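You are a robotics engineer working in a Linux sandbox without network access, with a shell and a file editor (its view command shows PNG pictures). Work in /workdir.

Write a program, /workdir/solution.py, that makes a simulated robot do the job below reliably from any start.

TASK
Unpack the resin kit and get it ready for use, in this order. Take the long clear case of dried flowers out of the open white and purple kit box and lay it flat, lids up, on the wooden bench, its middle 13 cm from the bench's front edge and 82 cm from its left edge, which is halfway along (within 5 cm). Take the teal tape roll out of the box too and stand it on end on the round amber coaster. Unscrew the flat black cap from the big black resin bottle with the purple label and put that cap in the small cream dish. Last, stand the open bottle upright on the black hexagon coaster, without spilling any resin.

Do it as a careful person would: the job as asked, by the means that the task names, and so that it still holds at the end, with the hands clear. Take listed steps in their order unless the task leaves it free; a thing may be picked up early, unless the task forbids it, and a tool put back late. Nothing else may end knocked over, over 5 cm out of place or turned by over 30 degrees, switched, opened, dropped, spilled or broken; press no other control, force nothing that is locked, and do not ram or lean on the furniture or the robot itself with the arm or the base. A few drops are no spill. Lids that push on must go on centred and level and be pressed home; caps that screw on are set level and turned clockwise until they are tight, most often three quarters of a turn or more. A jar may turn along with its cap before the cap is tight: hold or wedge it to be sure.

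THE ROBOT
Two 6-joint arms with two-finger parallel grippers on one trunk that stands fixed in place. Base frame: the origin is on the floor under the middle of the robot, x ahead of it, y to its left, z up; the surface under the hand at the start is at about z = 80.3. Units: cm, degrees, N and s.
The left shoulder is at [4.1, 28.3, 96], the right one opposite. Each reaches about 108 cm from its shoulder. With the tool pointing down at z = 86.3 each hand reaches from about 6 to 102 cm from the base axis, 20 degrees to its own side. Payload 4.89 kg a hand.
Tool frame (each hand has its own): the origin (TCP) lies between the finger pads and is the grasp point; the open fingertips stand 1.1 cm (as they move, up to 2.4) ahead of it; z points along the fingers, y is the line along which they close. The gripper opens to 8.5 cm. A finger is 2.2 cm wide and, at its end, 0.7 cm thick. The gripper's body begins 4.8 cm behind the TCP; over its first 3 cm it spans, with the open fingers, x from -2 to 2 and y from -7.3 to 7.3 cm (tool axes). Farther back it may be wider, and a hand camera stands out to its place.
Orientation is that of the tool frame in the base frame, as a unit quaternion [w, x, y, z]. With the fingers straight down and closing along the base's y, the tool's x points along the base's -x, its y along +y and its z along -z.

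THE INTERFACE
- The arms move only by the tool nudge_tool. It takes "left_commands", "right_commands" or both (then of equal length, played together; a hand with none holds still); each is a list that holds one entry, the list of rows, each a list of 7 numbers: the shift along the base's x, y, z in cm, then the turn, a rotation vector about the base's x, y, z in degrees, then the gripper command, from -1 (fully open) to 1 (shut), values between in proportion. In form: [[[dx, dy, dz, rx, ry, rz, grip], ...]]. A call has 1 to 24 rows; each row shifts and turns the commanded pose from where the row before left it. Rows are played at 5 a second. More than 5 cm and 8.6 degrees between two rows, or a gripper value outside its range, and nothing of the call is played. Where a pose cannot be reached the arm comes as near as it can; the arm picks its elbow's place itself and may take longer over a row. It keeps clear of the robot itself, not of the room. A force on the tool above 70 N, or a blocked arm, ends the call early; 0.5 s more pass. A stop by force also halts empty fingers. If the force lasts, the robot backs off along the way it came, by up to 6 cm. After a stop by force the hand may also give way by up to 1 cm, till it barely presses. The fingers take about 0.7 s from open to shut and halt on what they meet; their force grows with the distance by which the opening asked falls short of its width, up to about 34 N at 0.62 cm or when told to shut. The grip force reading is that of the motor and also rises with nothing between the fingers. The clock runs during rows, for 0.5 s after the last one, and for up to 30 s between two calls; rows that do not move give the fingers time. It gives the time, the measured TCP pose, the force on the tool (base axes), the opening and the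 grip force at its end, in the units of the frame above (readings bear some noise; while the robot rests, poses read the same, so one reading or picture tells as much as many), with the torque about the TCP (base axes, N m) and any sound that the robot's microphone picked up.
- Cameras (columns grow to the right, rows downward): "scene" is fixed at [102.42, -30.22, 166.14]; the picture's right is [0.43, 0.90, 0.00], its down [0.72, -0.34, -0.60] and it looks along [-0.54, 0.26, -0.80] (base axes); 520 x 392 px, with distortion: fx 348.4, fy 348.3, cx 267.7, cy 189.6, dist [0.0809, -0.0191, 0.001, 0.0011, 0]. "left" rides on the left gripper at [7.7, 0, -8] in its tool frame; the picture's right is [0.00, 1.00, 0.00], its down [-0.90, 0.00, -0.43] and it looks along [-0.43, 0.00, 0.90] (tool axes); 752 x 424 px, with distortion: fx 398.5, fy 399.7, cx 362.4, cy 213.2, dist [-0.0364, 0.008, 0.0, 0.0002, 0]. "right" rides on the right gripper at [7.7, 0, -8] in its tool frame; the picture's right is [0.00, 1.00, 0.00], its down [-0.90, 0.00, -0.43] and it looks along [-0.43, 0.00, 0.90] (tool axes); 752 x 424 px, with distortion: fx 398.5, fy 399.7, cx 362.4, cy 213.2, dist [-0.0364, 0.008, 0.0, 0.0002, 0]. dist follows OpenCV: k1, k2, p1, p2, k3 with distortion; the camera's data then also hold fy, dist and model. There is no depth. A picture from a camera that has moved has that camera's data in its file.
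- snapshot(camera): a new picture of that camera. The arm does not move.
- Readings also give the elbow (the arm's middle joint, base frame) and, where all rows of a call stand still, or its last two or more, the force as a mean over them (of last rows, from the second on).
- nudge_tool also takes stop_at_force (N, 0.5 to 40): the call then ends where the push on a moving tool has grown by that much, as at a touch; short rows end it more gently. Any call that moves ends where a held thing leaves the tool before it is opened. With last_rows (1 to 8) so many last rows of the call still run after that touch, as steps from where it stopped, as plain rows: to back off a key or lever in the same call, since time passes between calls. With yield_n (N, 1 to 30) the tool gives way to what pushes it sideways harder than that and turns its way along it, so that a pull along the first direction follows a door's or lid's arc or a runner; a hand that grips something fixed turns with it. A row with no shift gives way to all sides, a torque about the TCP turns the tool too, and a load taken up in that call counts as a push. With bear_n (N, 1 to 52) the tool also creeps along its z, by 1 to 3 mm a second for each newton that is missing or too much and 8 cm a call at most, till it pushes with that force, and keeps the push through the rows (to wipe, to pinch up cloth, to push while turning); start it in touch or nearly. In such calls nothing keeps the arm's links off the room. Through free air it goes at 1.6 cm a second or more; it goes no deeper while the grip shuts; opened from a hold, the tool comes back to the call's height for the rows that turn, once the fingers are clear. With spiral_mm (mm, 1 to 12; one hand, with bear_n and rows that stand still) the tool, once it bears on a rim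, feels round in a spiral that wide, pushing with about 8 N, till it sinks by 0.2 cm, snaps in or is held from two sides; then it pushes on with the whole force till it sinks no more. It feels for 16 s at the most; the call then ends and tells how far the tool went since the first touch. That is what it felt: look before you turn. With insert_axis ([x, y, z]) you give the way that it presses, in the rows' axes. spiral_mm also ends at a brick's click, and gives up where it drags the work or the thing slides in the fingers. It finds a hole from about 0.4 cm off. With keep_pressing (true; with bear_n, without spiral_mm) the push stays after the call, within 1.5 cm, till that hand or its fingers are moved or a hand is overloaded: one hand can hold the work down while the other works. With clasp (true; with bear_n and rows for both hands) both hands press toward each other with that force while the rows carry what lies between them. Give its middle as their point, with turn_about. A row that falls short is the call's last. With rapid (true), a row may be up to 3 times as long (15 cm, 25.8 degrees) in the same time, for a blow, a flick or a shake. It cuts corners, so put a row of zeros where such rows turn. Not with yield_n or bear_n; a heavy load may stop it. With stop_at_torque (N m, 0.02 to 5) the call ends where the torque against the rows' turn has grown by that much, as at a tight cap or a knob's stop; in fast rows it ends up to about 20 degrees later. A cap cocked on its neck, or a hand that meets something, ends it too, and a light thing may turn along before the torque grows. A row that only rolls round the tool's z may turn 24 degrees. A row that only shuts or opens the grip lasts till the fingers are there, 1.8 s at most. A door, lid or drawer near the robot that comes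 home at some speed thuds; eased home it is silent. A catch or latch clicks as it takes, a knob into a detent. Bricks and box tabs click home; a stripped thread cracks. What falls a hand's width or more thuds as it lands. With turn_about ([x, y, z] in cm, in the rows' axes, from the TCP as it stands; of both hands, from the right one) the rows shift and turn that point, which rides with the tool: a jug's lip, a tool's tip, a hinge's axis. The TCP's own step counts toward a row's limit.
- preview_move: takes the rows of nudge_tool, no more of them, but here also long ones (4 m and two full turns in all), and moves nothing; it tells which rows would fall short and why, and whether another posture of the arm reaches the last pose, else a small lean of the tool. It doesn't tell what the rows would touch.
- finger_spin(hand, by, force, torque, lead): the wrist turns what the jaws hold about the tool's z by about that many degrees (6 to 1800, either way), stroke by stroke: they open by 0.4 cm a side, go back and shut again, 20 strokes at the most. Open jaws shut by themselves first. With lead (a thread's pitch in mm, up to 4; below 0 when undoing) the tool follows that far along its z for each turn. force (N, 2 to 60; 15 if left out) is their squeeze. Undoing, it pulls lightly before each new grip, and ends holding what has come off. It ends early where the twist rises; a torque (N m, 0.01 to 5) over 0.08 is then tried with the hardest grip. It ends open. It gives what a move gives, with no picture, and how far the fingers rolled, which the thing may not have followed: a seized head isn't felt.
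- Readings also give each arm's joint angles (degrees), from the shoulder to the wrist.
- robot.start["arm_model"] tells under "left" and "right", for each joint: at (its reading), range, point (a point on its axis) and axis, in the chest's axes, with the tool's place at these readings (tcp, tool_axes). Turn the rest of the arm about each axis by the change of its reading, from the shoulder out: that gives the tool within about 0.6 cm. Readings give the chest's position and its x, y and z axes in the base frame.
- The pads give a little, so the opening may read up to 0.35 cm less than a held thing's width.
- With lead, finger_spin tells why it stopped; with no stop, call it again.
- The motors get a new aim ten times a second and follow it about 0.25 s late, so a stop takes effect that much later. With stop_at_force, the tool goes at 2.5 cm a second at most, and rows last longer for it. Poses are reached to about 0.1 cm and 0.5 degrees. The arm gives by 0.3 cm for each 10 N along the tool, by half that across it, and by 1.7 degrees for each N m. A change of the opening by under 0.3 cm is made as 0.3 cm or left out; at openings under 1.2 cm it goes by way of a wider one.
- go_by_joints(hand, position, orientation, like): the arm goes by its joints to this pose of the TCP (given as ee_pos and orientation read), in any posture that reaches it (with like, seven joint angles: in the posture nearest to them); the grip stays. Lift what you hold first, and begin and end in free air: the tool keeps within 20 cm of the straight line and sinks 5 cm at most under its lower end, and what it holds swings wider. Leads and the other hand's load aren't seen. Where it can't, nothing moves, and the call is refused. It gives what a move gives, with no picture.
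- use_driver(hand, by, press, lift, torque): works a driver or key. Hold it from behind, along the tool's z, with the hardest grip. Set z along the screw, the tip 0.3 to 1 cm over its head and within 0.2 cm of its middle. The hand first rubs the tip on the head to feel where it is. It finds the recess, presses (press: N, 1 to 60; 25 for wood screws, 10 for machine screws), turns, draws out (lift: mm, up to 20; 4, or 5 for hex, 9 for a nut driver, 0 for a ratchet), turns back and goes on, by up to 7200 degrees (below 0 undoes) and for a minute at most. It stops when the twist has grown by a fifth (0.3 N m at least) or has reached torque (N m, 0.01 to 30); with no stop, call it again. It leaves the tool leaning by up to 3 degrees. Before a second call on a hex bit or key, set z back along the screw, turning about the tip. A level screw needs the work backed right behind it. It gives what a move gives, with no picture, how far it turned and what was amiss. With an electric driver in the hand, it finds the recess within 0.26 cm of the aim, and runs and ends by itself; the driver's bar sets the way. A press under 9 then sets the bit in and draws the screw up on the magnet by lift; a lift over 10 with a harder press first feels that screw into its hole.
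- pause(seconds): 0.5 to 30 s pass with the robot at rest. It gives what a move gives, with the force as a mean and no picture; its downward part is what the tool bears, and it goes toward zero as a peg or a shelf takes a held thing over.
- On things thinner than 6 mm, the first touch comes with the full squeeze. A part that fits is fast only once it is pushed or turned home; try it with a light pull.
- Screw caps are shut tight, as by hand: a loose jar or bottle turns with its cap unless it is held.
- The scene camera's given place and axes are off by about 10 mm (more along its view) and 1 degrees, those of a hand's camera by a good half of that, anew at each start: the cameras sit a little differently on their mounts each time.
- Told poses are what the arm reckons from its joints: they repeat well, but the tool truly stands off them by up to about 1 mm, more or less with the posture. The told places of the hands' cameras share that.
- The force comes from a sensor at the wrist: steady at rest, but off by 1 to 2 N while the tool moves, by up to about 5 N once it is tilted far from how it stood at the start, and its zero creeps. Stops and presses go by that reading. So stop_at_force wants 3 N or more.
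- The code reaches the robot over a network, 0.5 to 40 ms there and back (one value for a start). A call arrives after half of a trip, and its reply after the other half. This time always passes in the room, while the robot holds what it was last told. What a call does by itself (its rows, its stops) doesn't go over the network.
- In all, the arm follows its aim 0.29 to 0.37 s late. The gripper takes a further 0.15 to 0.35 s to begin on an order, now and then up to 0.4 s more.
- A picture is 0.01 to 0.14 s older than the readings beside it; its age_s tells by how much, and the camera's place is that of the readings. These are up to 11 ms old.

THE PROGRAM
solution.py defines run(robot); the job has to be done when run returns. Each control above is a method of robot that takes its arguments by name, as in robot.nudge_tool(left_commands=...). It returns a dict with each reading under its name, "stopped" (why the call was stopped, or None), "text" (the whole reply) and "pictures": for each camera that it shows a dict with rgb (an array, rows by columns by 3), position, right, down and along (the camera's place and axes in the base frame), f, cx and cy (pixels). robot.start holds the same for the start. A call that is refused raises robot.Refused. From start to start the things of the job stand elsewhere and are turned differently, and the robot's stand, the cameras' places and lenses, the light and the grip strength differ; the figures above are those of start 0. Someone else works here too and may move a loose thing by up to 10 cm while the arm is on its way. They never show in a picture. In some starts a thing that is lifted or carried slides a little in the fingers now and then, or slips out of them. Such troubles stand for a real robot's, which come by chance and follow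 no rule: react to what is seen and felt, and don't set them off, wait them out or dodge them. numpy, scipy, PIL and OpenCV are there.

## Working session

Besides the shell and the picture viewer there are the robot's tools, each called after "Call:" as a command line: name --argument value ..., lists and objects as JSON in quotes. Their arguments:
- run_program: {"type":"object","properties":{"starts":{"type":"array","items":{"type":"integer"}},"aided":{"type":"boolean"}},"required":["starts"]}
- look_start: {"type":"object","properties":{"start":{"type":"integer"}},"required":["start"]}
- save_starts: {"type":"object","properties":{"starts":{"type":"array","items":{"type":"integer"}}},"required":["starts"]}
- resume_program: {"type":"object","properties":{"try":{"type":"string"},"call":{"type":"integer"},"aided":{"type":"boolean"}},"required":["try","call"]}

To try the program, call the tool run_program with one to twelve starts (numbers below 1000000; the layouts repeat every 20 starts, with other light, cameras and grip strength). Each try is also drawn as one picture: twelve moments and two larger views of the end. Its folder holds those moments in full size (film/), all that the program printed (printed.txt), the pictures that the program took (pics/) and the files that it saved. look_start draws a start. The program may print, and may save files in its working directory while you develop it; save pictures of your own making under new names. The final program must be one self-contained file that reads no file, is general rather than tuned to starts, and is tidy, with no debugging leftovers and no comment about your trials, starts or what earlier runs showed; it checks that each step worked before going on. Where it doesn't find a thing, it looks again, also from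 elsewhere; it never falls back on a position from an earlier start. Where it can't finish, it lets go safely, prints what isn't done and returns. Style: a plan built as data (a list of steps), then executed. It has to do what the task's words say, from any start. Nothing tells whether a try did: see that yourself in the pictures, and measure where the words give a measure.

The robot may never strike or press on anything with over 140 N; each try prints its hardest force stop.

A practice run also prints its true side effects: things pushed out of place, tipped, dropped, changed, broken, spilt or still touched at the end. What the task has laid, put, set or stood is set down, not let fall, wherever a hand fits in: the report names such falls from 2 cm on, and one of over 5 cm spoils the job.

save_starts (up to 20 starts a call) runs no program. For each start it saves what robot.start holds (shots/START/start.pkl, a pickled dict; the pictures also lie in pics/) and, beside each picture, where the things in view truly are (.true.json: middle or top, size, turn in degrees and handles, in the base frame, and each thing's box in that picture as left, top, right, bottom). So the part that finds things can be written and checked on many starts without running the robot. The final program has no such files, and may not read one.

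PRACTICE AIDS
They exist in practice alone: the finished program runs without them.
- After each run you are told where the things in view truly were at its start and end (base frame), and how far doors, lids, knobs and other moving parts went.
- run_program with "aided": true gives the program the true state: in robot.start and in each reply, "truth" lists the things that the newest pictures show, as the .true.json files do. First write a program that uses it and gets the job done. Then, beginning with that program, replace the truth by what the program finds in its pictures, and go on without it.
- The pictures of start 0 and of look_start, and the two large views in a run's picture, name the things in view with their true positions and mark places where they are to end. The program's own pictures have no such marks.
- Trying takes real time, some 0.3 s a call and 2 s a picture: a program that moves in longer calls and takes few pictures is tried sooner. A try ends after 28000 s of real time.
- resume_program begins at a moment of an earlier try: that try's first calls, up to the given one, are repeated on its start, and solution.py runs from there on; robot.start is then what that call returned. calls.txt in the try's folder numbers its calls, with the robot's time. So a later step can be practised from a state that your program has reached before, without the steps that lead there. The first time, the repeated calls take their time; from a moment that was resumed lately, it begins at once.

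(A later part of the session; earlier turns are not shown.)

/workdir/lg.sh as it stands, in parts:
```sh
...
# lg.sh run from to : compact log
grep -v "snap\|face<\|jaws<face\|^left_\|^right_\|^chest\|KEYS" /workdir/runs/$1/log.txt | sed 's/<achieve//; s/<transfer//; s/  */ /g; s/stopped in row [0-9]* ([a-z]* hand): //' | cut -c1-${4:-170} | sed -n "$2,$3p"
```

Call:
run_program --starts '[1,5,6,8,13,14]' --aided true

```text
start 1: the program ran to its end; ended at 464 s after 251 calls; force stops 0; side effects: none; picture: runs/018_start1/film.png
truly, at the start (base frame, cm): dried flower case middle [79.6, -4.7, 85.9], turned -90.0 degrees; craft bench top [48.5, -20.0, 80.0], turned -90.0 degrees; teal tape roll middle [82.0, 5.0, 85.2], turned -90.0 degrees; amber resin coaster middle [52.2, 38.2, 80.3], turned -65.0 degrees; black resin bottle middle [83.2, -32.0, 86.0], turned -105.0 degrees; cream trinket dish middle [48.4, -69.7, 81.0], turned 119.0 degrees; black hexagon coaster middle [59.1, -15.3, 80.5], turned 91.0 degrees; flat black cap middle [83.2, -32.0, 91.4], turned -105.0 degrees; pink blossom lid middle [78.1, 0.6, 86.5], turned to -0.0 degrees (shut 0.0, open 100.0); dried pink blossom middle [78.3, 0.5, 85.7], turned 132.0 degrees; blue blossom lid middle [78.1, -1.5, 86.5], turned to -0.0 degrees (shut 0.0, open 100.0); dried blue blossom middle [78.1, -1.7, 85.7], turned -95.0 degrees; dried leaf middle [78.4, -1.3, 85.5], turned -65.0 degrees; white blossom lid middle [78.1, -3.7, 86.5], turned to -0.0 degrees (shut 0.0, open 100.0); purple sprig lid middle [81.1, 0.6, 86.5], turned to -0.0 degrees (shut 0.0, open 100.0); dried white blossom middle [78.1, -3.8, 85.7], turned 154.0 degrees
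truly, at the end (base frame, cm): dried flower case middle [49.2, -20.3, 80.5], turned -90.0 degrees; craft bench top [48.5, -20.0, 80.0], turned -90.0 degrees; teal tape roll middle [52.3, 38.2, 83.1], turned -91.0 degrees; amber resin coaster middle [52.2, 38.2, 80.3], turned -65.0 degrees; black resin bottle middle [58.9, -15.5, 86.5], turned -96.0 degrees; cream trinket dish middle [48.4, -69.7, 81.0], turned 119.0 degrees; black hexagon coaster middle [59.1, -15.3, 80.5], turned 91.0 degrees; flat black cap middle [48.2, -69.6, 81.5], turned -90.0 degrees; deep paperweight mould middle [66.0, -55.5, 81.0], turned -90.0 degrees; bookmark mould middle [65.5, -66.0, 80.3], turned -86.0 degrees; red blossom lid middle [47.7, -25.6, 81.1], turned to -0.0 degrees (shut 0.0, open 100.0); pink sprig lid middle [50.7, -25.6, 81.1], turned to -0.0 degrees (shut 0.0, open 100.0); dried red blossom middle [47.9, -25.5, 80.3], turned 33.0 degrees
truly, parts that move: pink blossom lid turns from 0 (shut) to 100 (open) degrees: -0 at the start, -0 to -0 on the way, -0 at the end; blue blossom lid turns from 0 (shut) to 100 (open) degrees: -0 at the start, -0 to -0 on the way, -0 at the end; white blossom lid turns from 0 (shut) to 100 (open) degrees: -0 at the start, -0 to -0 on the way, 0 at the end; purple sprig lid turns from 0 (shut) to 100 (open) degrees: -0 at the start, -0 to -0 on the way, -0 at the end; yellow sprig lid turns from 0 (shut) to 100 (open) degrees: -0 at the start, -0 to -0 on the way, -0 at the end; yellow blossom lid turns from 0 (shut) to 100 (open) degrees: -0 at the start, -0 to -0 on the way, 0 at the end; purple blossom lid turns from 0 (shut) to 100 (open) degrees: -0 at the start, -0 to -0 on the way, -0 at the end; red blossom lid turns from 0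 (shut) to 100 (open) degrees: -0 at the start, -0 to -0 on the way, -0 at the end
[120] INJECT drop tape roll after 11.0
[126] stand the tape roll on the amber coaster: the tape roll is not between the fingers
[331] INJECT drop cap after 20.9
[338] put the cap in the cream dish: the cap is not between the fingers
[464] All done.

start 5: the program ran to its end; ended at 474 s after 255 calls; force stops 0; side effects: none; picture: runs/018_start5/film.png
truly, at the start (base frame, cm): dried flower case middle [79.6, 5.3, 85.9], turned -90.0 degrees; craft bench top [48.5, -10.0, 80.0], turned -90.0 degrees; teal tape roll middle [82.0, 15.0, 85.2], turned -90.0 degrees; amber resin coaster middle [43.0, 39.6, 80.3], turned -176.0 degrees; black resin bottle middle [83.2, -22.0, 86.0], turned -105.0 degrees; cream trinket dish middle [52.0, -54.0, 81.0], turned 162.0 degrees; black hexagon coaster middle [46.0, 10.9, 80.3], turned -131.0 degrees; flat black cap middle [83.2, -22.0, 91.4], turned -105.0 degrees; deep paperweight mould middle [66.0, -45.5, 81.0], turned -90.0 degrees; large zip bag middle [73.5, -27.7, 80.5]; key ring middle [72.1, -23.0, 81.0], turned 50.0 degrees; square tile mould middle [72.5, -46.0, 80.4], turned -96.0 degrees; key ring middle [71.8, -22.6, 80.8], turned -20.0 degrees; key ring middle [71.4, -22.3, 80.5], turned -90.0 degrees; oblong bezel frame middle [74.5, -22.0, 81.3], turned 150.0 degrees; small powder brush middle [71.8, 38.5, 80.4], turned -85.0 degrees
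truly, at the end (base frame, cm): dried flower case middle [49.0, -9.9, 80.5], turned -90.0 degrees; craft bench top [48.5, -10.0, 80.0], turned -90.0 degrees; teal tape roll middle [43.2, 39.7, 83.1], turned -89.0 degrees; amber resin coaster middle [43.0, 39.6, 80.3], turned -176.0 degrees; black resin bottle middle [46.2, 11.0, 86.3], turned -96.0 degrees; cream trinket dish middle [51.6, -54.0, 81.0], turned 161.0 degrees; black hexagon coaster middle [46.0, 10.9, 80.3], turned -131.0 degrees; flat black cap middle [51.3, -53.9, 81.5], turned -67.0 degrees; bookmark mould middle [65.5, -56.0, 80.3], turned -86.0 degrees; deep paperweight mould middle [66.0, -45.5, 81.0], turned -90.0 degrees; tweezers leaf middle [63.7, -74.8, 80.3], turned to -0.0 degrees (shut 0.0, open 5.0); steel tweezers middle [64.3, -76.0, 80.3], turned -90.0 degrees
truly, parts that move: pink blossom lid turns from 0 (shut) to 100 (open) degrees: -0 at the start, -0 to -0 on the way, -0 at the end; purple sprig lid turns from 0 (shut) to 100 (open) degrees: -0 at the start, -0 to -0 on the way, -0 at the end; yellow blossom lid turns from 0 (shut) to 100 (open) degrees: -0 at the start, -0 to -0 on the way, -0 at the end; tweezers leaf turns from 0 (shut) to 5 (open) degrees: -0 at the start, -0 to -0 on the way, -0 at the end; cream sprig lid turns from 0 (shut) to 100 (open) degrees: -0 at the start, -0 to -0 on the way, -0 at the end; purple blossom lid turns from 0 (shut) to 100 (open) degrees: -0 at the start, -0 to -0 on the way, -0 at the end; teal sprig lid turns from 0 (shut) to 100 (open) degrees: -0 at the start, -0 to -0 on the way, 0 at the end; blue blossom lid turns from 0 (shut) to 100 (open) degrees: -0 at the start, -0 to -0 on the way, -0 at the end
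[126] INJECT drop tape roll after 23.1
[134] stand the tape roll on the amber coaster: the tape roll is not between the fingers
[335] INJECT drop cap after 21.1
[342] put the cap in the cream dish: the cap is not between the fingers
[474] All done.

start 6: the program ran to its end; ended at 529 s after 286 calls; force stops 0; side effects: none; picture: runs/018_start6/film.png
truly, at the start (base frame, cm): dried flower case middle [79.6, 0.3, 85.9], turned -90.0 degrees; craft bench top [48.5, -15.0, 80.0], turned -90.0 degrees; teal tape roll middle [82.0, 10.0, 85.2], turned -90.0 degrees; amber resin coaster middle [53.9, 36.0, 80.3], turned 77.0 degrees; black resin bottle middle [83.2, -27.0, 86.0], turned -105.0 degrees; cream trinket dish middle [48.8, -41.5, 81.0], turned 179.0 degrees; black hexagon coaster middle [55.5, 0.4, 80.3], turned 1.0 degrees; key ring middle [72.1, -28.0, 81.0], turned 50.0 degrees; pink blossom lid middle [78.1, 5.6, 86.5], turned to -0.0 degrees (shut 0.0, open 100.0); key ring middle [71.8, -27.6, 80.8], turned -20.0 degrees; flat black cap middle [83.2, -27.0, 91.4], turned -105.0 degrees; key ring middle [71.4, -27.3, 80.5], turned -90.0 degrees; blue blossom lid middle [78.1, 3.5, 86.5], turned to -0.0 degrees (shut 0.0, open 100.0); large zip bag middle [73.5, -32.7, 80.5]; dried pink blossom middle [78.3, 5.5, 85.7], turned 132.0 degrees; deep paperweight mould middle [66.0, -50.5, 81.0], turned -90.0 degrees
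truly, at the end (base frame, cm): dried flower case middle [49.1, -15.3, 80.5], turned -90.0 degrees; craft bench top [48.5, -15.0, 80.0], turned -90.0 degrees; teal tape roll middle [54.0, 36.1, 83.1], turned -19.0 degrees; amber resin coaster middle [53.9, 36.0, 80.3], turned 77.0 degrees; black resin bottle middle [55.6, 0.4, 86.3], turned -94.0 degrees; cream trinket dish middle [49.0, -41.6, 81.0], turned 179.0 degrees; black hexagon coaster middle [55.5, 0.4, 80.3], turned 1.0 degrees; flat black cap middle [49.1, -41.7, 81.5], turned -73.0 degrees; deep paperweight mould middle [66.0, -50.5, 81.0], turned -90.0 degrees; bookmark mould middle [65.5, -61.0, 80.3], turned -86.0 degrees
truly, parts that move: pink blossom lid turns from 0 (shut) to 100 (open) degrees: -0 at the start, -0 to -0 on the way, -0 at the end; blue blossom lid turns from 0 (shut) to 100 (open) degrees: -0 at the start, -0 to -0 on the way, -0 at the end; white blossom lid turns from 0 (shut) to 100 (open) degrees: -0 at the start, -0 to -0 on the way, -0 at the end; yellow blossom lid turns from 0 (shut) to 100 (open) degrees: -0 at the start, -0 to -0 on the way, -0 at the end; purple sprig lid turns from 0 (shut) to 100 (open) degrees: -0 at the start, -0 to -0 on the way, -0 at the end; yellow sprig lid turns from 0 (shut) to 100 (open) degrees: -0 at the start, -0 to -0 on the way, -0 at the end; purple blossom lid turns from 0 (shut) to 100 (open) degrees: -0 at the start, -0 to -0 on the way, -0 at the end; red blossom lid turns from 0 (shut) to 100 (open) degrees: -0 at the start, -0 to -0 on the way, -0 at the end
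[128] INJECT drop tape roll after 4.3
[132] stand the tape roll on the amber coaster: the tape roll is not between the fingers
[334] INJECT drop cap after 13.8
[341] put the cap in the cream dish: the cap is not between the fingers
[529] All done.

start 8: the program ran to its end; ended at 501 s after 256 calls; force stops 0; side effects: none; picture: runs/018_start8/film.png
truly, at the start (base frame, cm): dried flower case middle [79.6, -4.7, 85.9], turned -90.0 degrees; craft bench top [48.5, -20.0, 80.0], turned -90.0 degrees; teal tape roll middle [82.0, 5.0, 85.2], turned -90.0 degrees; amber resin coaster middle [45.3, 14.6, 80.3], turned -66.0 degrees; black resin bottle middle [83.2, -32.0, 86.0], turned -105.0 degrees; cream trinket dish middle [43.9, -61.4, 81.0], turned 115.0 degrees; black hexagon coaster middle [41.7, -2.4, 80.3], turned -99.0 degrees; small powder brush middle [67.7, 28.5, 80.4], turned -85.0 degrees; pink blossom lid middle [78.1, 0.6, 86.5], turned to -0.0 degrees (shut 0.0, open 100.0); dried pink blossom middle [78.3, 0.5, 85.7], turned 132.0 degrees; blue blossom lid middle [78.1, -1.5, 86.5], turned to -0.0 degrees (shut 0.0, open 100.0); dried blue blossom middle [78.1, -1.6, 85.7], turned -95.0 degrees; dried leaf middle [78.4, -1.3, 85.5], turned -65.0 degrees; white blossom lid middle [78.1, -3.6, 86.5], turned to -0.0 degrees (shut 0.0, open 100.0); dried white blossom middle [78.1, -3.8, 85.7], turned 154.0 degrees; dried leaf middle [78.4, -3.5, 85.5], turned -43.0 degrees
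truly, at the end (base frame, cm): dried flower case middle [49.1, -19.9, 80.5], turned -90.0 degrees; craft bench top [48.5, -20.0, 80.0], turned -90.0 degrees; teal tape roll middle [45.5, 14.9, 83.1], turned 5.0 degrees; amber resin coaster middle [45.3, 14.6, 80.3], turned -66.0 degrees; black resin bottle middle [41.8, -2.3, 86.3], turned -96.0 degrees; cream trinket dish middle [44.1, -61.5, 81.0], turned 116.0 degrees; black hexagon coaster middle [41.7, -2.4, 80.3], turned -99.0 degrees; flat black cap middle [44.3, -61.5, 81.5], turned -72.0 degrees; deep paperweight mould middle [66.0, -55.5, 81.0], turned -90.0 degrees; bookmark mould middle [65.5, -66.0, 80.3], turned -86.0 degrees; red blossom lid middle [47.6, -25.2, 81.1], turned to -0.0 degrees (shut 0.0, open 100.0); pink sprig lid middle [50.6, -25.2, 81.1], turned to -0.0 degrees (shut 0.0, open 100.0); dried red blossom middle [47.8, -25.1, 80.3], turned 34.0 degrees
truly, parts that move: pink blossom lid turns from 0 (shut) to 100 (open) degrees: -0 at the start, -0 to -0 on the way, -0 at the end; blue blossom lid turns from 0 (shut) to 100 (open) degrees: -0 at the start, -0 to -0 on the way, -0 at the end; white blossom lid turns from 0 (shut) to 100 (open) degrees: -0 at the start, -0 to -0 on the way, -0 at the end; lamp box lid turns from 0 (shut) to 165 (open) degrees: -0 at the start, -0 to -0 on the way, -0 at the end; warm mica box lid turns from 0 (shut) to 165 (open) degrees: -0 at the start, -0 to -0 on the way, -0 at the end; purple sprig lid turns from 0 (shut) to 100 (open) degrees: -0 at the start, -0 to -0 on the way, -0 at the end; yellow sprig lid turns from 0 (shut) to 100 (open) degrees: -0 at the start, -0 to -0 on the way, -0 at the end; yellow blossom lid turns from 0 (shut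) to 100 (open) degrees: -0 at the start, -0 to -0 on the way, 0 at the end
[124] INJECT drop tape roll after 8.9
[129] stand the tape roll on the amber coaster: the tape roll is not between the fingers
[352] INJECT drop cap after 24.3
[360] put the cap in the cream dish: the cap is not between the fingers
[501] All done.

start 13: the program ran to its end; ended at 519 s after 270 calls; force stops 0; side effects: none; picture: runs/018_start13/film.png
truly, at the start (base frame, cm): dried flower case middle [84.6, -4.7, 85.9], turned -90.0 degrees; craft bench top [53.5, -20.0, 80.0], turned -90.0 degrees; teal tape roll middle [87.0, 5.0, 85.2], turned -90.0 degrees; amber resin coaster middle [47.2, 26.6, 80.3], turned 1.0 degrees; black resin bottle middle [88.2, -32.0, 86.0], turned -105.0 degrees; cream trinket dish middle [58.4, -44.6, 81.0], turned 149.0 degrees; black hexagon coaster middle [59.0, 3.5, 80.3], turned 80.0 degrees; pink blossom lid middle [83.1, 0.6, 86.5], turned to -0.0 degrees (shut 0.0, open 100.0); small powder brush middle [77.3, 28.5, 80.4], turned -85.0 degrees; dried pink blossom middle [83.3, 0.5, 85.7], turned 132.0 degrees; blue blossom lid middle [83.1, -1.5, 86.5], turned to -0.0 degrees (shut 0.0, open 100.0); dried blue blossom middle [83.1, -1.7, 85.7], turned -95.0 degrees; dried leaf middle [83.4, -1.3, 85.5], turned -65.0 degrees; white blossom lid middle [83.1, -3.7, 86.5], turned to -0.0 degrees (shut 0.0, open 100.0); cellophane sleeve middle [75.4, -7.2, 80.4]; dried white blossom middle [83.1, -3.8, 85.7], turned 154.0 degrees
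truly, at the end (base frame, cm): dried flower case middle [54.3, -20.3, 80.5], turned -90.0 degrees; craft bench top [53.5, -20.0, 80.0], turned -90.0 degrees; teal tape roll middle [47.4, 26.6, 83.1], turned -146.0 degrees; amber resin coaster middle [47.2, 26.6, 80.3], turned 1.0 degrees; black resin bottle middle [55.5, -7.6, 85.7], turned -95.0 degrees; cream trinket dish middle [58.4, -44.6, 81.0], turned 149.0 degrees; black hexagon coaster middle [59.0, 3.5, 80.3], turned 80.0 degrees; deep paperweight mould middle [71.0, -55.5, 81.0], turned -90.0 degrees
truly, parts that move: pink blossom lid turns from 0 (shut) to 100 (open) degrees: -0 at the start, -0 to -0 on the way, -0 at the end; blue blossom lid turns from 0 (shut) to 100 (open) degrees: -0 at the start, -0 to -0 on the way, -0 at the end; white blossom lid turns from 0 (shut) to 100 (open) degrees: -0 at the start, -0 to -0 on the way, 0 at the end; purple sprig lid turns from 0 (shut) to 100 (open) degrees: -0 at the start, -0 to -0 on the way, -0 at the end; yellow sprig lid turns from 0 (shut) to 100 (open) degrees: -0 at the start, -0 to -0 on the way, -0 at the end; red blossom lid turns from 0 (shut) to 100 (open) degrees: -0 at the start, -0 to -0 on the way, -0 at the end; purple blossom lid turns from 0 (shut) to 100 (open) degrees: -0 at the start, -0 to -0 on the way, -0 at the end; yellow blossom lid turns from 0 (shut) to 100 (open) degrees: -0 at the start, -0 to -0 on the way, 0 at the end
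[123] INJECT drop tape roll after 16.8
[130] stand the tape roll on the amber coaster: the tape roll is not between the fingers
[338] INJECT drop cap after 15.5
[344] put the cap in the cream dish: the cap is not between the fingers
[418] put the cap in the cream dish: something is in the way of the right hand
[432] put the cap in the cream dish: the cap has been moved
[449] put the cap in the cream dish: the cap has been moved
[468] put the cap in the cream dish: the cap has been moved
[486] put the cap in the cream dish: the cap has been moved
[504] put the cap in the cream dish: the cap has been moved
[519] Not done: put the cap in the cream dish
[519] Not done: stand the open bottle on the hexagon coaster

start 14: the program ran to its end; ended at 565 s after 298 calls; force stops 0; side effects: tape roll tipped; picture: runs/018_start14/film.png
truly, at the start (base frame, cm): dried flower case middle [79.6, 0.3, 85.9], turned -90.0 degrees; craft bench top [48.5, -15.0, 80.0], turned -90.0 degrees; teal tape roll middle [82.0, 10.0, 85.2], turned -90.0 degrees; amber resin coaster middle [63.3, 31.3, 80.3], turned -171.0 degrees; black resin bottle middle [83.2, -27.0, 86.0], turned -105.0 degrees; cream trinket dish middle [56.2, -40.9, 81.0], turned -174.0 degrees; black hexagon coaster middle [45.3, 14.8, 80.3], turned 174.0 degrees; flat black cap middle [83.2, -27.0, 91.4], turned -105.0 degrees; key ring middle [72.1, -28.0, 81.0], turned 50.0 degrees; gold jump ring middle [70.9, -30.4, 80.4], turned 109.0 degrees; gold jump ring middle [70.8, -31.4, 80.4], turned 60.0 degrees; gold jump ring middle [71.2, -32.2, 80.4], turned -90.0 degrees; key ring middle [71.8, -27.6, 80.8], turned -20.0 degrees; gold jump ring middle [72.1, -32.6, 80.4], turned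 -40.0 degrees; key ring middle [71.4, -27.3, 80.5], turned -90.0 degrees; oblong bezel frame middle [74.5, -27.0, 81.3], turned 150.0 degrees
truly, at the end (base frame, cm): dried flower case middle [49.2, -15.0, 80.5], turned -90.0 degrees; craft bench top [48.5, -15.0, 80.0], turned -90.0 degrees; teal tape roll middle [63.2, 31.3, 83.1], turned 73.0 degrees; amber resin coaster middle [63.3, 31.3, 80.3], turned -171.0 degrees; black resin bottle middle [45.4, 14.8, 86.3], turned -95.0 degrees; cream trinket dish middle [55.9, -40.8, 81.0], turned -174.0 degrees; black hexagon coaster middle [45.3, 14.8, 80.3], turned 174.0 degrees; flat black cap middle [55.7, -40.8, 81.5], turned -55.0 degrees; deep paperweight mould middle [66.0, -50.5, 81.0], turned -90.0 degrees; bookmark mould middle [65.5, -61.0, 80.3], turned -86.0 degrees
truly, parts that move: pink blossom lid turns from 0 (shut) to 100 (open) degrees: -0 at the start, -0 to -0 on the way, -0 at the end; blue blossom lid turns from 0 (shut) to 100 (open) degrees: -0 at the start, -0 to -0 on the way, -0 at the end; white blossom lid turns from 0 (shut) to 100 (open) degrees: -0 at the start, -0 to -0 on the way, -0 at the end; purple sprig lid turns from 0 (shut) to 100 (open) degrees: -0 at the start, -0 to -0 on the way, -0 at the end; yellow sprig lid turns from 0 (shut) to 100 (open) degrees: -0 at the start, -0 to -0 on the way, -0 at the end; yellow blossom lid turns from 0 (shut) to 100 (open) degrees: -0 at the start, -0 to -0 on the way, 0 at the end; purple blossom lid turns from 0 (shut) to 100 (open) degrees: -0 at the start, -0 to -0 on the way, -0 at the end; red blossom lid turns from 0 (shut) to 100 (open) degrees: -0 at the start, -0 to -0 on the way, -0 at the end
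[129] INJECT drop tape roll after 7.4
[133] stand the tape roll on the amber coaster: the tape roll is not between the fingers
[427] INJECT drop cap after 15.0
[434] put the cap in the cream dish: the cap is not between the fingers
[565] All done.
```

```bash
cd /workdir; grep -v "face<\|jaws<" runs/018_start13/log.txt | sed 's/<achieve//; s/  */ /g; s/stopped in row [0-9]* ([a-z]* hand): //' | grep -A110 "INJECT drop cap" | grep -v "dish\|NEAR\|bottle s=\|park" | cut -c1-140 | head -70
```

```text
### INJECT drop cap after 15.5
168 342.3 carry<carry<deliver r p=[73.5, -20.0, 85.0] F=[-0.3, 0.6, -0.3] w=3.95 rel=[-0.1, 4.7, -3.6] yaw=-74.0 tilt=0 
169 344.3 carry<carry<deliver r p=[73.5, -19.96, 85.0] F=[-0.2, 0.5, -0.4] w=0.0 rel=[-0.1, 4.7, -3.6] yaw=-74.0 tilt=0 
170 345.6 let_go<let_go r p=[73.5, -19.96, 85.0] F=[0.0, 0.4, -0.4] w=0.0 
171 347.3 rise<let_go<let_go r p=[73.46, -19.95, 96.95] F=[-0.4, 0.3, -0.3] w=0.0 
172 348.7 touch_down<let_go<let_go l p=[63.19, -6.41, 84.69] F=[-0.7, -0.6, -2.5] w=3.77 TOUCH 
174 352.8 let_go<let_go l p=[63.83, 4.33, 93.67] F=[-1.1, -0.1, -2.7] w=6.99 
175 353.9 rise<let_go<let_go l p=[63.83, 4.32, 96.96] F=[-1.0, 0.0, -2.6] w=6.99 
179 snap 38 right inspect
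181 snap 39 right inspect
 LOC cap n=1 s=0.67 [73.4, -15.3, 80.3, 0.0] err=[-0.01, -0.02, 0.0] 0.1s
 LOC cap~ n=1 s=0.69 [80.6, -16.3, 80.3, 90.0] err=[7.21, -0.99, 0.0] dyaw=-16.0 0.3s
183 snap 40 right inspect
 LOC open bottle n=1 s=0.67 [62.9, -8.0, 80.3, 80.1] err=[-0.18, 0.14, 0.3] dyaw=-4.9 0.7s
184 372.6 look_down_on<look_down_on<pick r p=[60.2, -9.02, 100.79] F=[-0.2, 0.1, -0.2] w=8.53 
185 snap 41 right look_down_on
 LOC open bottle n=2 s=0.72 [63.0, -8.1, 80.3, 85.6] err=[-0.12, 0.04, 0.3] dyaw=0.6 1.1s
187 376.8 reach<pick<transfer r p=[63.09, -7.97, 94.83] F=[0.0, -0.1, -0.3] w=7.05 
188 snap 42 right pick
189 380.7 feel_way<pick<transfer r p=[63.09, -7.98, 88.32] F=[-0.2, 0.5, -0.5] w=7.05 
191 383.6 touch_down<take_up<pick r p=[63.1, -7.98, 88.32] F=[-0.3, 0.6, 0.3] w=3.77 rel=[0.0, -0.1, -2.6] yaw=-94.0 tilt=0 TOUCH 
192 385.5 take_up<pick<transfer r p=[63.04, -8.0, 90.01] F=[0.0, 0.3, -3.2] w=3.77 rel=[0.1, -0.1, -2.6] yaw=-94.0 tilt=1 
193 387.2 carry<carry<transfer r p=[61.18, -8.0, 90.02] F=[0.1, 0.2, -3.1] w=3.77 rel=[0.0, -0.1, -2.6] yaw=-95.0 tilt=0 
194 388.9 carry<carry<transfer r p=[59.23, -7.78, 90.02] F=[0.3, 0.0, -2.9] w=3.77 rel=[-0.0, -0.1, -2.6] yaw=-95.0 tilt=0 
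195 390.6 carry<carry<transfer r p=[57.37, -7.46, 90.01] F=[-0.2, -0.1, -2.5] w=3.77 rel=[0.0, -0.0, -2.6] yaw=-95.0 tilt=0 
196 392.3 carry<carry<transfer r p=[55.54, -7.51, 90.03] F=[0.2, 0.6, -2.6] w=3.77 rel=[-0.0, -0.1, -2.6] yaw=-95.0 tilt=0 
197 393.6 let_go<let_go<transfer r p=[55.54, -7.51, 90.04] F=[0.1, 0.6, -2.5] w=3.77 
198 395.9 touch_down<let_go<let_go r p=[55.55, -7.48, 88.33] F=[0.1, 0.2, -2.3] w=3.77 TOUCH 
201 401.0 rise<let_go<let_go r p=[55.55, -7.53, 97.02] F=[0.0, 0.0, -0.9] w=6.99 
204 snap 43 right inspect
206 snap 44 right inspect
 LOC cap n=1 s=0.63 [73.4, -15.3, 80.3, 0.0] err=[0.0, -0.01, 0.0] 0.1s
 LOC cap~ n=1 s=0.73 [80.6, -16.0, 80.3, 90.1] err=[7.2, -0.74, 0.0] dyaw=-15.9 0.3s
207 412.9 look_down_on<look_down_on<pick r p=[70.5, -15.86, 91.84] F=[0.0, 0.2, -0.4] w=8.53 
208 snap 45 right look_down_on
 LOC cap n=2 s=0.69 [73.4, -15.3, 80.3, 0.0] err=[0.02, -0.04, 0.0] 0.2s
 LOC cap~ n=2 s=0.52 [73.3, -15.3, 80.3, -0.2] err=[-0.13, -0.04, 0.0] dyaw=73.8 0.6s
210 416.7 reach<pick<stand r p=[73.44, -15.38, 85.92] F=[-0.4, 0.2, -0.3] w=4.6 
211 snap 46 right pick
 AGREE cap s=0.66
212 418.3 feel_way<pick<stand r p=[73.4, -15.37, 84.51] F=[-1.1, -0.3, 1.2] w=4.6 TOUCH 
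213 420.0 rise<let_go<let_go r p=[73.4, -15.38, 97.01] F=[0.2, 0.2, -1.1] w=4.6 
216 snap 47 right inspect
218 snap 48 right inspect
 LOC cap n=1 s=0.65 [73.4, -15.3, 80.3, 0.0] err=[0.01, -0.01, 0.0] 0.1s
 LOC cap~ n=1 s=0.83 [85.5, -16.0, 80.3, 90.3] err=[12.12, -0.73, 0.0] dyaw=-15.7 0.3s
219 432.4 look_down_on<look_down_on<pick r p=[82.51, -16.5, 91.9] F=[0.2, 0.4, -0.3] w=8.53 
220 snap 49 right look_down_on
 LOC cap n=2 s=0.30 [86.2, -15.9, 80.3, 0.0] err=[12.82, -0.61, 0.0] 0.1s
 LOC cap~ n=2 s=0.34 [86.3, -16.1, 80.3, 88.7] err=[12.87, -0.79, 0.0] dyaw=-17.3 0.6s
221 434.5 rise<let_go<let_go r p=[82.52, -16.52, 97.01] F=[0.2, 0.4, -0.5] w=8.53 
223 snap 50 right inspect
225 snap 51 right inspect
 LOC cap n=1 s=0.56 [73.5, -15.4, 80.3, 0.0] err=[0.05, -0.08, 0.0] 0.1s
 LOC cap~ n=1 s=0.65 [86.8, -16.1, 80.3, 90.0] err=[13.42, -0.81, 0.0] dyaw=-16.0 0.3s
226 445.2 look_down_on<look_down_on<pick r p=[83.85, -16.59, 91.95] F=[0.0, 0.3, -0.2] w=8.53 
227 snap 52 right look_down_on
 LOC cap n=2 s=0.32 [86.3, -16.0, 80.3, 0.0] err=[12.89, -0.66, 0.0] 0.2s
 LOC cap~ n=2 s=0.42 [86.3, -16.2, 80.3, 88.1] err=[12.9, -0.85, 0.0] dyaw=-17.9 0.6s
229 449.2 reach<pick<stand r p=[86.35, -16.09, 85.91] F=[-0.2, 1.0, -0.3] w=4.6 
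230 snap 53 right pick
 AGREE cap s=0.12
231 451.0 rise<let_go<let_go r p=[86.36, -16.11, 97.02] F=[0.1, 0.1, -0.7] w=4.6 
234 snap 54 right inspect
236 snap 55 right inspect
 LOC cap n=1 s=0.54 [73.4, -15.4, 80.3, 0.0] err=[0.03, -0.09, 0.0] 0.1s
 LOC cap~ n=1 s=0.69 [86.9, -16.1, 80.3, 89.6] err=[13.46, -0.83, 0.0] dyaw=-16.4 0.3s
237 463.5 look_down_on<look_down_on<pick r p=[83.95, -16.51, 91.94] F=[0.2, 0.2, -0.3] w=8.53 
238 snap 56 right look_down_on
 LOC cap n=2 s=0.31 [86.2, -16.0, 80.3, 0.0] err=[12.84, -0.67, 0.0] 0.1s
```

```bash
cd /workdir && ls && wc -l p*.py && cat p1_geom.py
```

```text
aided1.py
aided2_body.py
base.py
build.sh
dev.py
devhook.py
faulthook.py
head1.py
kin.py
lg.sh
logfix.py
m.py
mont.py
mounts.pkl
p1_geom.py
p2_find.py
p3_map.py
p4_hand.py
p5_job.py
pics
runs
scen.py
shots
sn.py
sol_dev_011.py
solution.py
st.py
start0
sv.py
t_b2.py
t_bench.py
t_c.py
t_cal.py
t_cap.py
t_cap2.py
t_col.py
t_d.py
t_exp.py
t_find.py
t_map.py
t_occ.py
t_over.py
t_prof.py
t_route.py
t_route2.py
t_share.py
tab.py
tri.py
view
  271 p1_geom.py
  265 p2_find.py
   78 p3_map.py
  193 p4_hand.py
  431 p5_job.py
 1238 total
"""Unpack the resin kit: lay out the flower case and the tape roll, open the resin bottle and stand it on its coaster.

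Lengths are in cm, angles in degrees and positions in the robot's base frame.
"""
from collections import Counter
from contextlib import suppress
from copy import copy
from dataclasses import dataclass
from itertools import combinations
from typing import Callable

import cv2
import numpy as np
from scipy.ndimage import label, uniform_filter1d
from scipy.optimize import least_squares, minimize
from scipy.sparse import coo_matrix
from scipy.sparse.csgraph import dijkstra
from scipy.spatial.transform import Rotation

UP = np.array([0.0, 0.0, 1.0])
TOOL_DOWN = np.diag([-1.0, 1.0, -1.0])
CAMERA_AT = np.array([7.7, 0.0, -8.0])
CAMERA_LEAN = 25.5
FULL_OPENING = 8.5
BENCH_Z = 80.0
SAFE_Z = 97.0
WRIST_BEHIND_TCP = 26.0
LEAST_REACH = 34.0  # from shoulder to wrist; any nearer and the elbow may meet the trunk


class Setback(Exception):
    """Something did not go as planned; the step may be tried again."""


# ---------------------------------------------------------------- geometry

def turn(axis, degrees):
    """Rotation matrix about the base's x, y or z axis."""
    c, s = np.cos(np.radians(degrees)), np.sin(np.radians(degrees))
    return np.array({"x": [[1, 0, 0], [0, c, -s], [0, s, c]],
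                     "y": [[c, 0, s], [0, 1, 0], [-s, 0, c]],
                     "z": [[c, -s, 0], [s, c, 0], [0, 0, 1]]}[axis])


def pointing_down(yaw=0.0, pitch=0.0):
    """Tool axes with the camera looking towards yaw; a negative pitch swings the fingers that way too."""
    return turn("z", yaw) @ turn("y", pitch) @ TOOL_DOWN


def heading(yaw):
    return turn("z", yaw)[:, 0]


def bearing(vector):
    return float(np.degrees(np.arctan2(vector[1], vector[0])))


def nearest_angle(angle, to, period=180.0):
    return (angle - to + period / 2) % period - period / 2 + to


def at_height(point, z):
    return np.array([point[0], point[1], z], float)


def gap(a, b):
    """Horizontal distance."""
    return float(np.hypot(a[0] - b[0], a[1] - b[1]))


def fingertip_lead(opening):
    """How far the fingertips stand ahead of the TCP: they swing forward on 5.7 cm links as they close."""
    return 5.715 * np.sqrt(1 - (opening / 11.43 - 0.096) ** 2) - 3.255


def ring(a, b, z, n=24):
    t = np.linspace(0, 2 * np.pi, n, endpoint=False)
    return np.stack([a * np.cos(t), b * np.sin(t), np.full(n, float(z))], 1)


def rectangle(x_from, x_to, y_from, y_to):
    return np.array([(x_from, y_from, 0), (x_to, y_from, 0), (x_to, y_to, 0), (x_from, y_to, 0)], float)


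def placed(points, pose):
    """Points of a thing's own frame in the base frame; a pose is x, y, the height of the foot, and yaw."""
    return points @ turn("z", pose[3]).T + pose[:3]


def lengths_along(path):
    return np.r_[0, np.cumsum(np.linalg.norm(np.diff(path, axis=0), axis=1))]


def resample(path, count):
    """So many evenly spaced points along a path, its start left out."""
    lengths = lengths_along(path)
    return np.stack([np.interp(np.linspace(0, lengths[-1], count + 1)[1:], lengths, c) for c in path.T], 1)


def sample(image, pixels):
    """Bilinear samples of an image at an (n, 2) array of pixels."""
    px = np.asarray(pixels, np.float32)
    return cv2.remap(image, px[None, :, 0], px[None, :, 1], cv2.INTER_LINEAR)[0]


@dataclass(frozen=True)
class Grid:
    """A horizontal raster: rows run along x, columns along y."""
    corner: tuple
    shape: tuple
    cell: float

    @staticmethod
    def around(centre, half_x, half_y, cell):
        shape = (2 * int(half_x / cell) + 1, 2 * int(half_y / cell) + 1)
        return Grid((centre[0] - shape[0] // 2 * cell, centre[1] - shape[1] // 2 * cell), shape, cell)

    @property
    def centre(self):
        return self.place(self.shape[0] // 2, self.shape[1] // 2)

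    def place(self, row, column, z=0.0):
        x, y = self.corner[0] + row * self.cell, self.corner[1] + column * self.cell
        return np.stack([x, y, np.full(np.shape(x), float(z))], -1)

    def index(self, points):
        """Rows and columns of the cells nearest to the points."""
        cells = np.rint((np.asarray(points)[..., :2] - self.corner) / self.cell).astype(int)
        cells = np.clip(cells, 0, np.array(self.shape) - 1)
        return cells[..., 0], cells[..., 1]

    def points(self, z=0.0):
        return self.place(*np.indices(self.shape), z)

    def covered(self, points):
        """The mask of the cells under the points' convex hull."""
        rows, columns = self.index(points)
        hull = cv2.convexHull(np.c_[columns, rows].astype(np.int32))
        return cv2.fillConvexPoly(np.zeros(self.shape, np.uint8), hull, 1) > 0


# ---------------------------------------------------------------- pictures

class Shot:
    """A hand camera's picture with its geometry and the mask of what the fingers leave visible."""

    def __init__(self, picture, opening, mount=np.zeros(6), wood=None):
        self.rgb = np.ascontiguousarray(picture["rgb"])
        self.wood, self._tones = wood, {}
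        self.focal = np.array([picture["f"], picture.get("fy", picture["f"])], float)
        self.centre = np.array([picture["cx"], picture["cy"]], float)
        self.dist = np.array(picture.get("dist", np.zeros(5)), float)
        self.told_position = np.array(picture["position"], float)
        axes = np.array([picture["right"], picture["down"], picture["along"]], float).T
        self.told_axes = Rotation.from_matrix(axes).as_matrix()
        self.set_mount(mount)
        self.clear = self._clear_of_fingers(opening, mount)

    def set_mount(self, mount):
        """Correct the told pose by the mount's shift and turn, both in the camera's own axes."""
        self.position = self.told_position + self.told_axes @ mount[:3]
        self.axes = self.told_axes @ Rotation.from_rotvec(mount[3:], degrees=True).as_matrix()

    def _clear_of_fingers(self, opening, mount):
        tool_axes = self.told_axes @ np.array([[0, 1, 0], [-0.903, 0, -0.43], [-0.43, 0, 0.903]])
        tip, inner = fingertip_lead(opening), opening / 2
        pad = [(x, inner + y, tip + z) for x in (-1.2, 1.2) for y in (-0.1, 0.9) for z in (0.1, -5.0)]
        link = [(x, inner + y, tip + z) for x in (-1.5, 1.7) for y, z in ((0, -3.4), (2.4, -2.6), (5, -6.5), (-1, -6.5))]
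        clear = np.ones(self.rgb.shape[:2], np.uint8)
        for side in (1, -1):
            for part in (pad, link):
                points = self.told_position + (np.array(part) * [1, side, 1] - CAMERA_AT) @ tool_axes.T
                cv2.fillConvexPoly(clear, cv2.convexHull(self.project(points).astype(np.int32)), 0)
        margin = 9 if np.any(mount) else 51
        clear[[0, -1]] = clear[:, [0, -1]] = 1
        clear = cv2.erode(clear, np.ones((margin, margin), np.uint8))
        clear[[0, -1]] = clear[:, [0, -1]] = 0
        return clear.astype(np.float32)

    def hide(self, points):
        """Leave out the part of the picture that these points span."""
        hull = cv2.convexHull(self.project(points).astype(np.int32))
        cv2.fillConvexPoly(self.clear, hull, 0)
        cv2.polylines(self.clear, [hull], True, 0, 12)

    def log_colour(self):
        return np.log(cv2.GaussianBlur(self.rgb.astype(np.float32), (0, 0), 0.7) + 10)

    def tone(self, looks, sift=None):
        """A map of how much each pixel has a colour, judged by lightness, warmth and greenness against the wood."""
        if looks not in self._tones:
            r, g, b = cv2.split(self.log_colour() - self.wood)
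            tone = looks((r + g + b) / 3, r - b, g - (r + b) / 2).astype(np.float32)
            distance = (self.position[2] - BENCH_Z - 2) / max(-self.axes[2, 2], 0.5)
            self._tones[looks] = sift(tone, self.focal[0] / max(distance, 8)) if sift else tone
        return self._tones[looks]

    def faces(self, point):
        """Whether the point lies in the picture or near its border."""
        x, y, z = (point - self.position) @ self.axes
        return abs(x) < 1.2 * z and abs(y) < 0.9 * z

    def project(self, points):
        local = (np.asarray(points, float) - self.position) @ self.axes
        flat = np.clip(local[..., :2] / np.maximum(local[..., 2:], 0.5), -2.0, 2.0)
        x, y = flat[..., 0], flat[..., 1]
        k1, k2, p1, p2, k3 = self.dist
        r2 = np.minimum(x * x + y * y, 2.0)
        radial = 1 + r2 * (k1 + r2 * (k2 + r2 * k3))
        bent = np.stack([x * radial + 2 * p1 * x * y + p2 * (r2 + 2 * x * x),
                         y * radial + 2 * p2 * x * y + p1 * (r2 + 2 * y * y)], -1)
        return bent * self.focal + self.centre

    def local_rays(self, pixels):
        """Unit rays through the pixels, in the camera's own axes."""
        bent = (np.asarray(pixels, float).reshape(-1, 1, 2) - self.centre) / self.focal
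        rays = np.c_[cv2.undistortPoints(bent, np.eye(3), self.dist)[:, 0], np.ones(len(bent))]
        return rays / np.linalg.norm(rays, axis=1, keepdims=True)

    def plan_view(self, image, grid, z):
        """The image laid onto the level plane at z, and where that is valid."""
        px = self.project(grid.points(z)).astype(np.float32)
        valid = cv2.remap(self.clear, px[..., 0], px[..., 1], cv2.INTER_LINEAR) > 0.99
        return cv2.remap(image, px[..., 0], px[..., 1], cv2.INTER_LINEAR), valid


def closest_approach(origin_a, ray_a, origin_b, ray_b):
    """For pairs of rays: the signed distance by which they miss each other, and the point between them."""
    normal = np.cross(ray_a, ray_b)
    size = np.linalg.norm(normal, axis=1) + 1e-9
    between = origin_b - origin_a
    reach = np.sum(np.cross(between, ray_b) * normal, 1) / size ** 2
    miss = np.sum(between * normal, 1) / size
    return miss, origin_a + reach[:, None] * ray_a + (miss / size / 2)[:, None] * normal


def calibrate(shots):
    """The correction of the camera's mount that makes rays to the same detail meet, or None if too few do."""
    sift = cv2.SIFT_create(nfeatures=2500, contrastThreshold=0.015)
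    features = []
    for shot in shots:
        grey = cv2.cvtColor(shot.rgb, cv2.COLOR_RGB2GRAY)
        keys, descriptors = sift.detectAndCompute(grey, shot.clear.astype(np.uint8))
        if len(keys) > 10:
            features.append((shot, shot.local_rays([k.pt for k in keys]), descriptors))
    pairs = []
    for (a, rays_a, marks_a), (b, rays_b, marks_b) in combinations(features, 2):
        found = [(m.queryIdx, m.trainIdx) for m, n in cv2.BFMatcher().knnMatch(marks_a, marks_b, k=2)
                 if m.distance < 0.75 * n.distance]
        if found:
            i, j = np.array(found).T
            pairs.append((a, rays_a[i], b, rays_b[j]))
    if not pairs:
        return None

    def meet(mount):
        for shot in shots:
            shot.set_mount(mount)
        met = [closest_approach(a.position, rays_a @ a.axes.T, b.position, rays_b @ b.axes.T)
               for a, rays_a, b, rays_b in pairs]
        return np.concatenate([m[0] for m in met]), np.concatenate([m[1] for m in met])

    mount = np.zeros(6)
    for tolerance in (2.5, 0.6, 0.2):
        miss, points = meet(mount)
        keep = (np.abs(miss) < tolerance) & (np.abs(points[:, 2] - BENCH_Z - 5) < 9)
        if keep.sum() < 40:
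            return None
        mount = least_squares(lambda m: np.r_[meet(m)[0][keep], 0.05 * m], mount,
                              loss="cauchy", f_scale=tolerance / 4).x
    return mount
```

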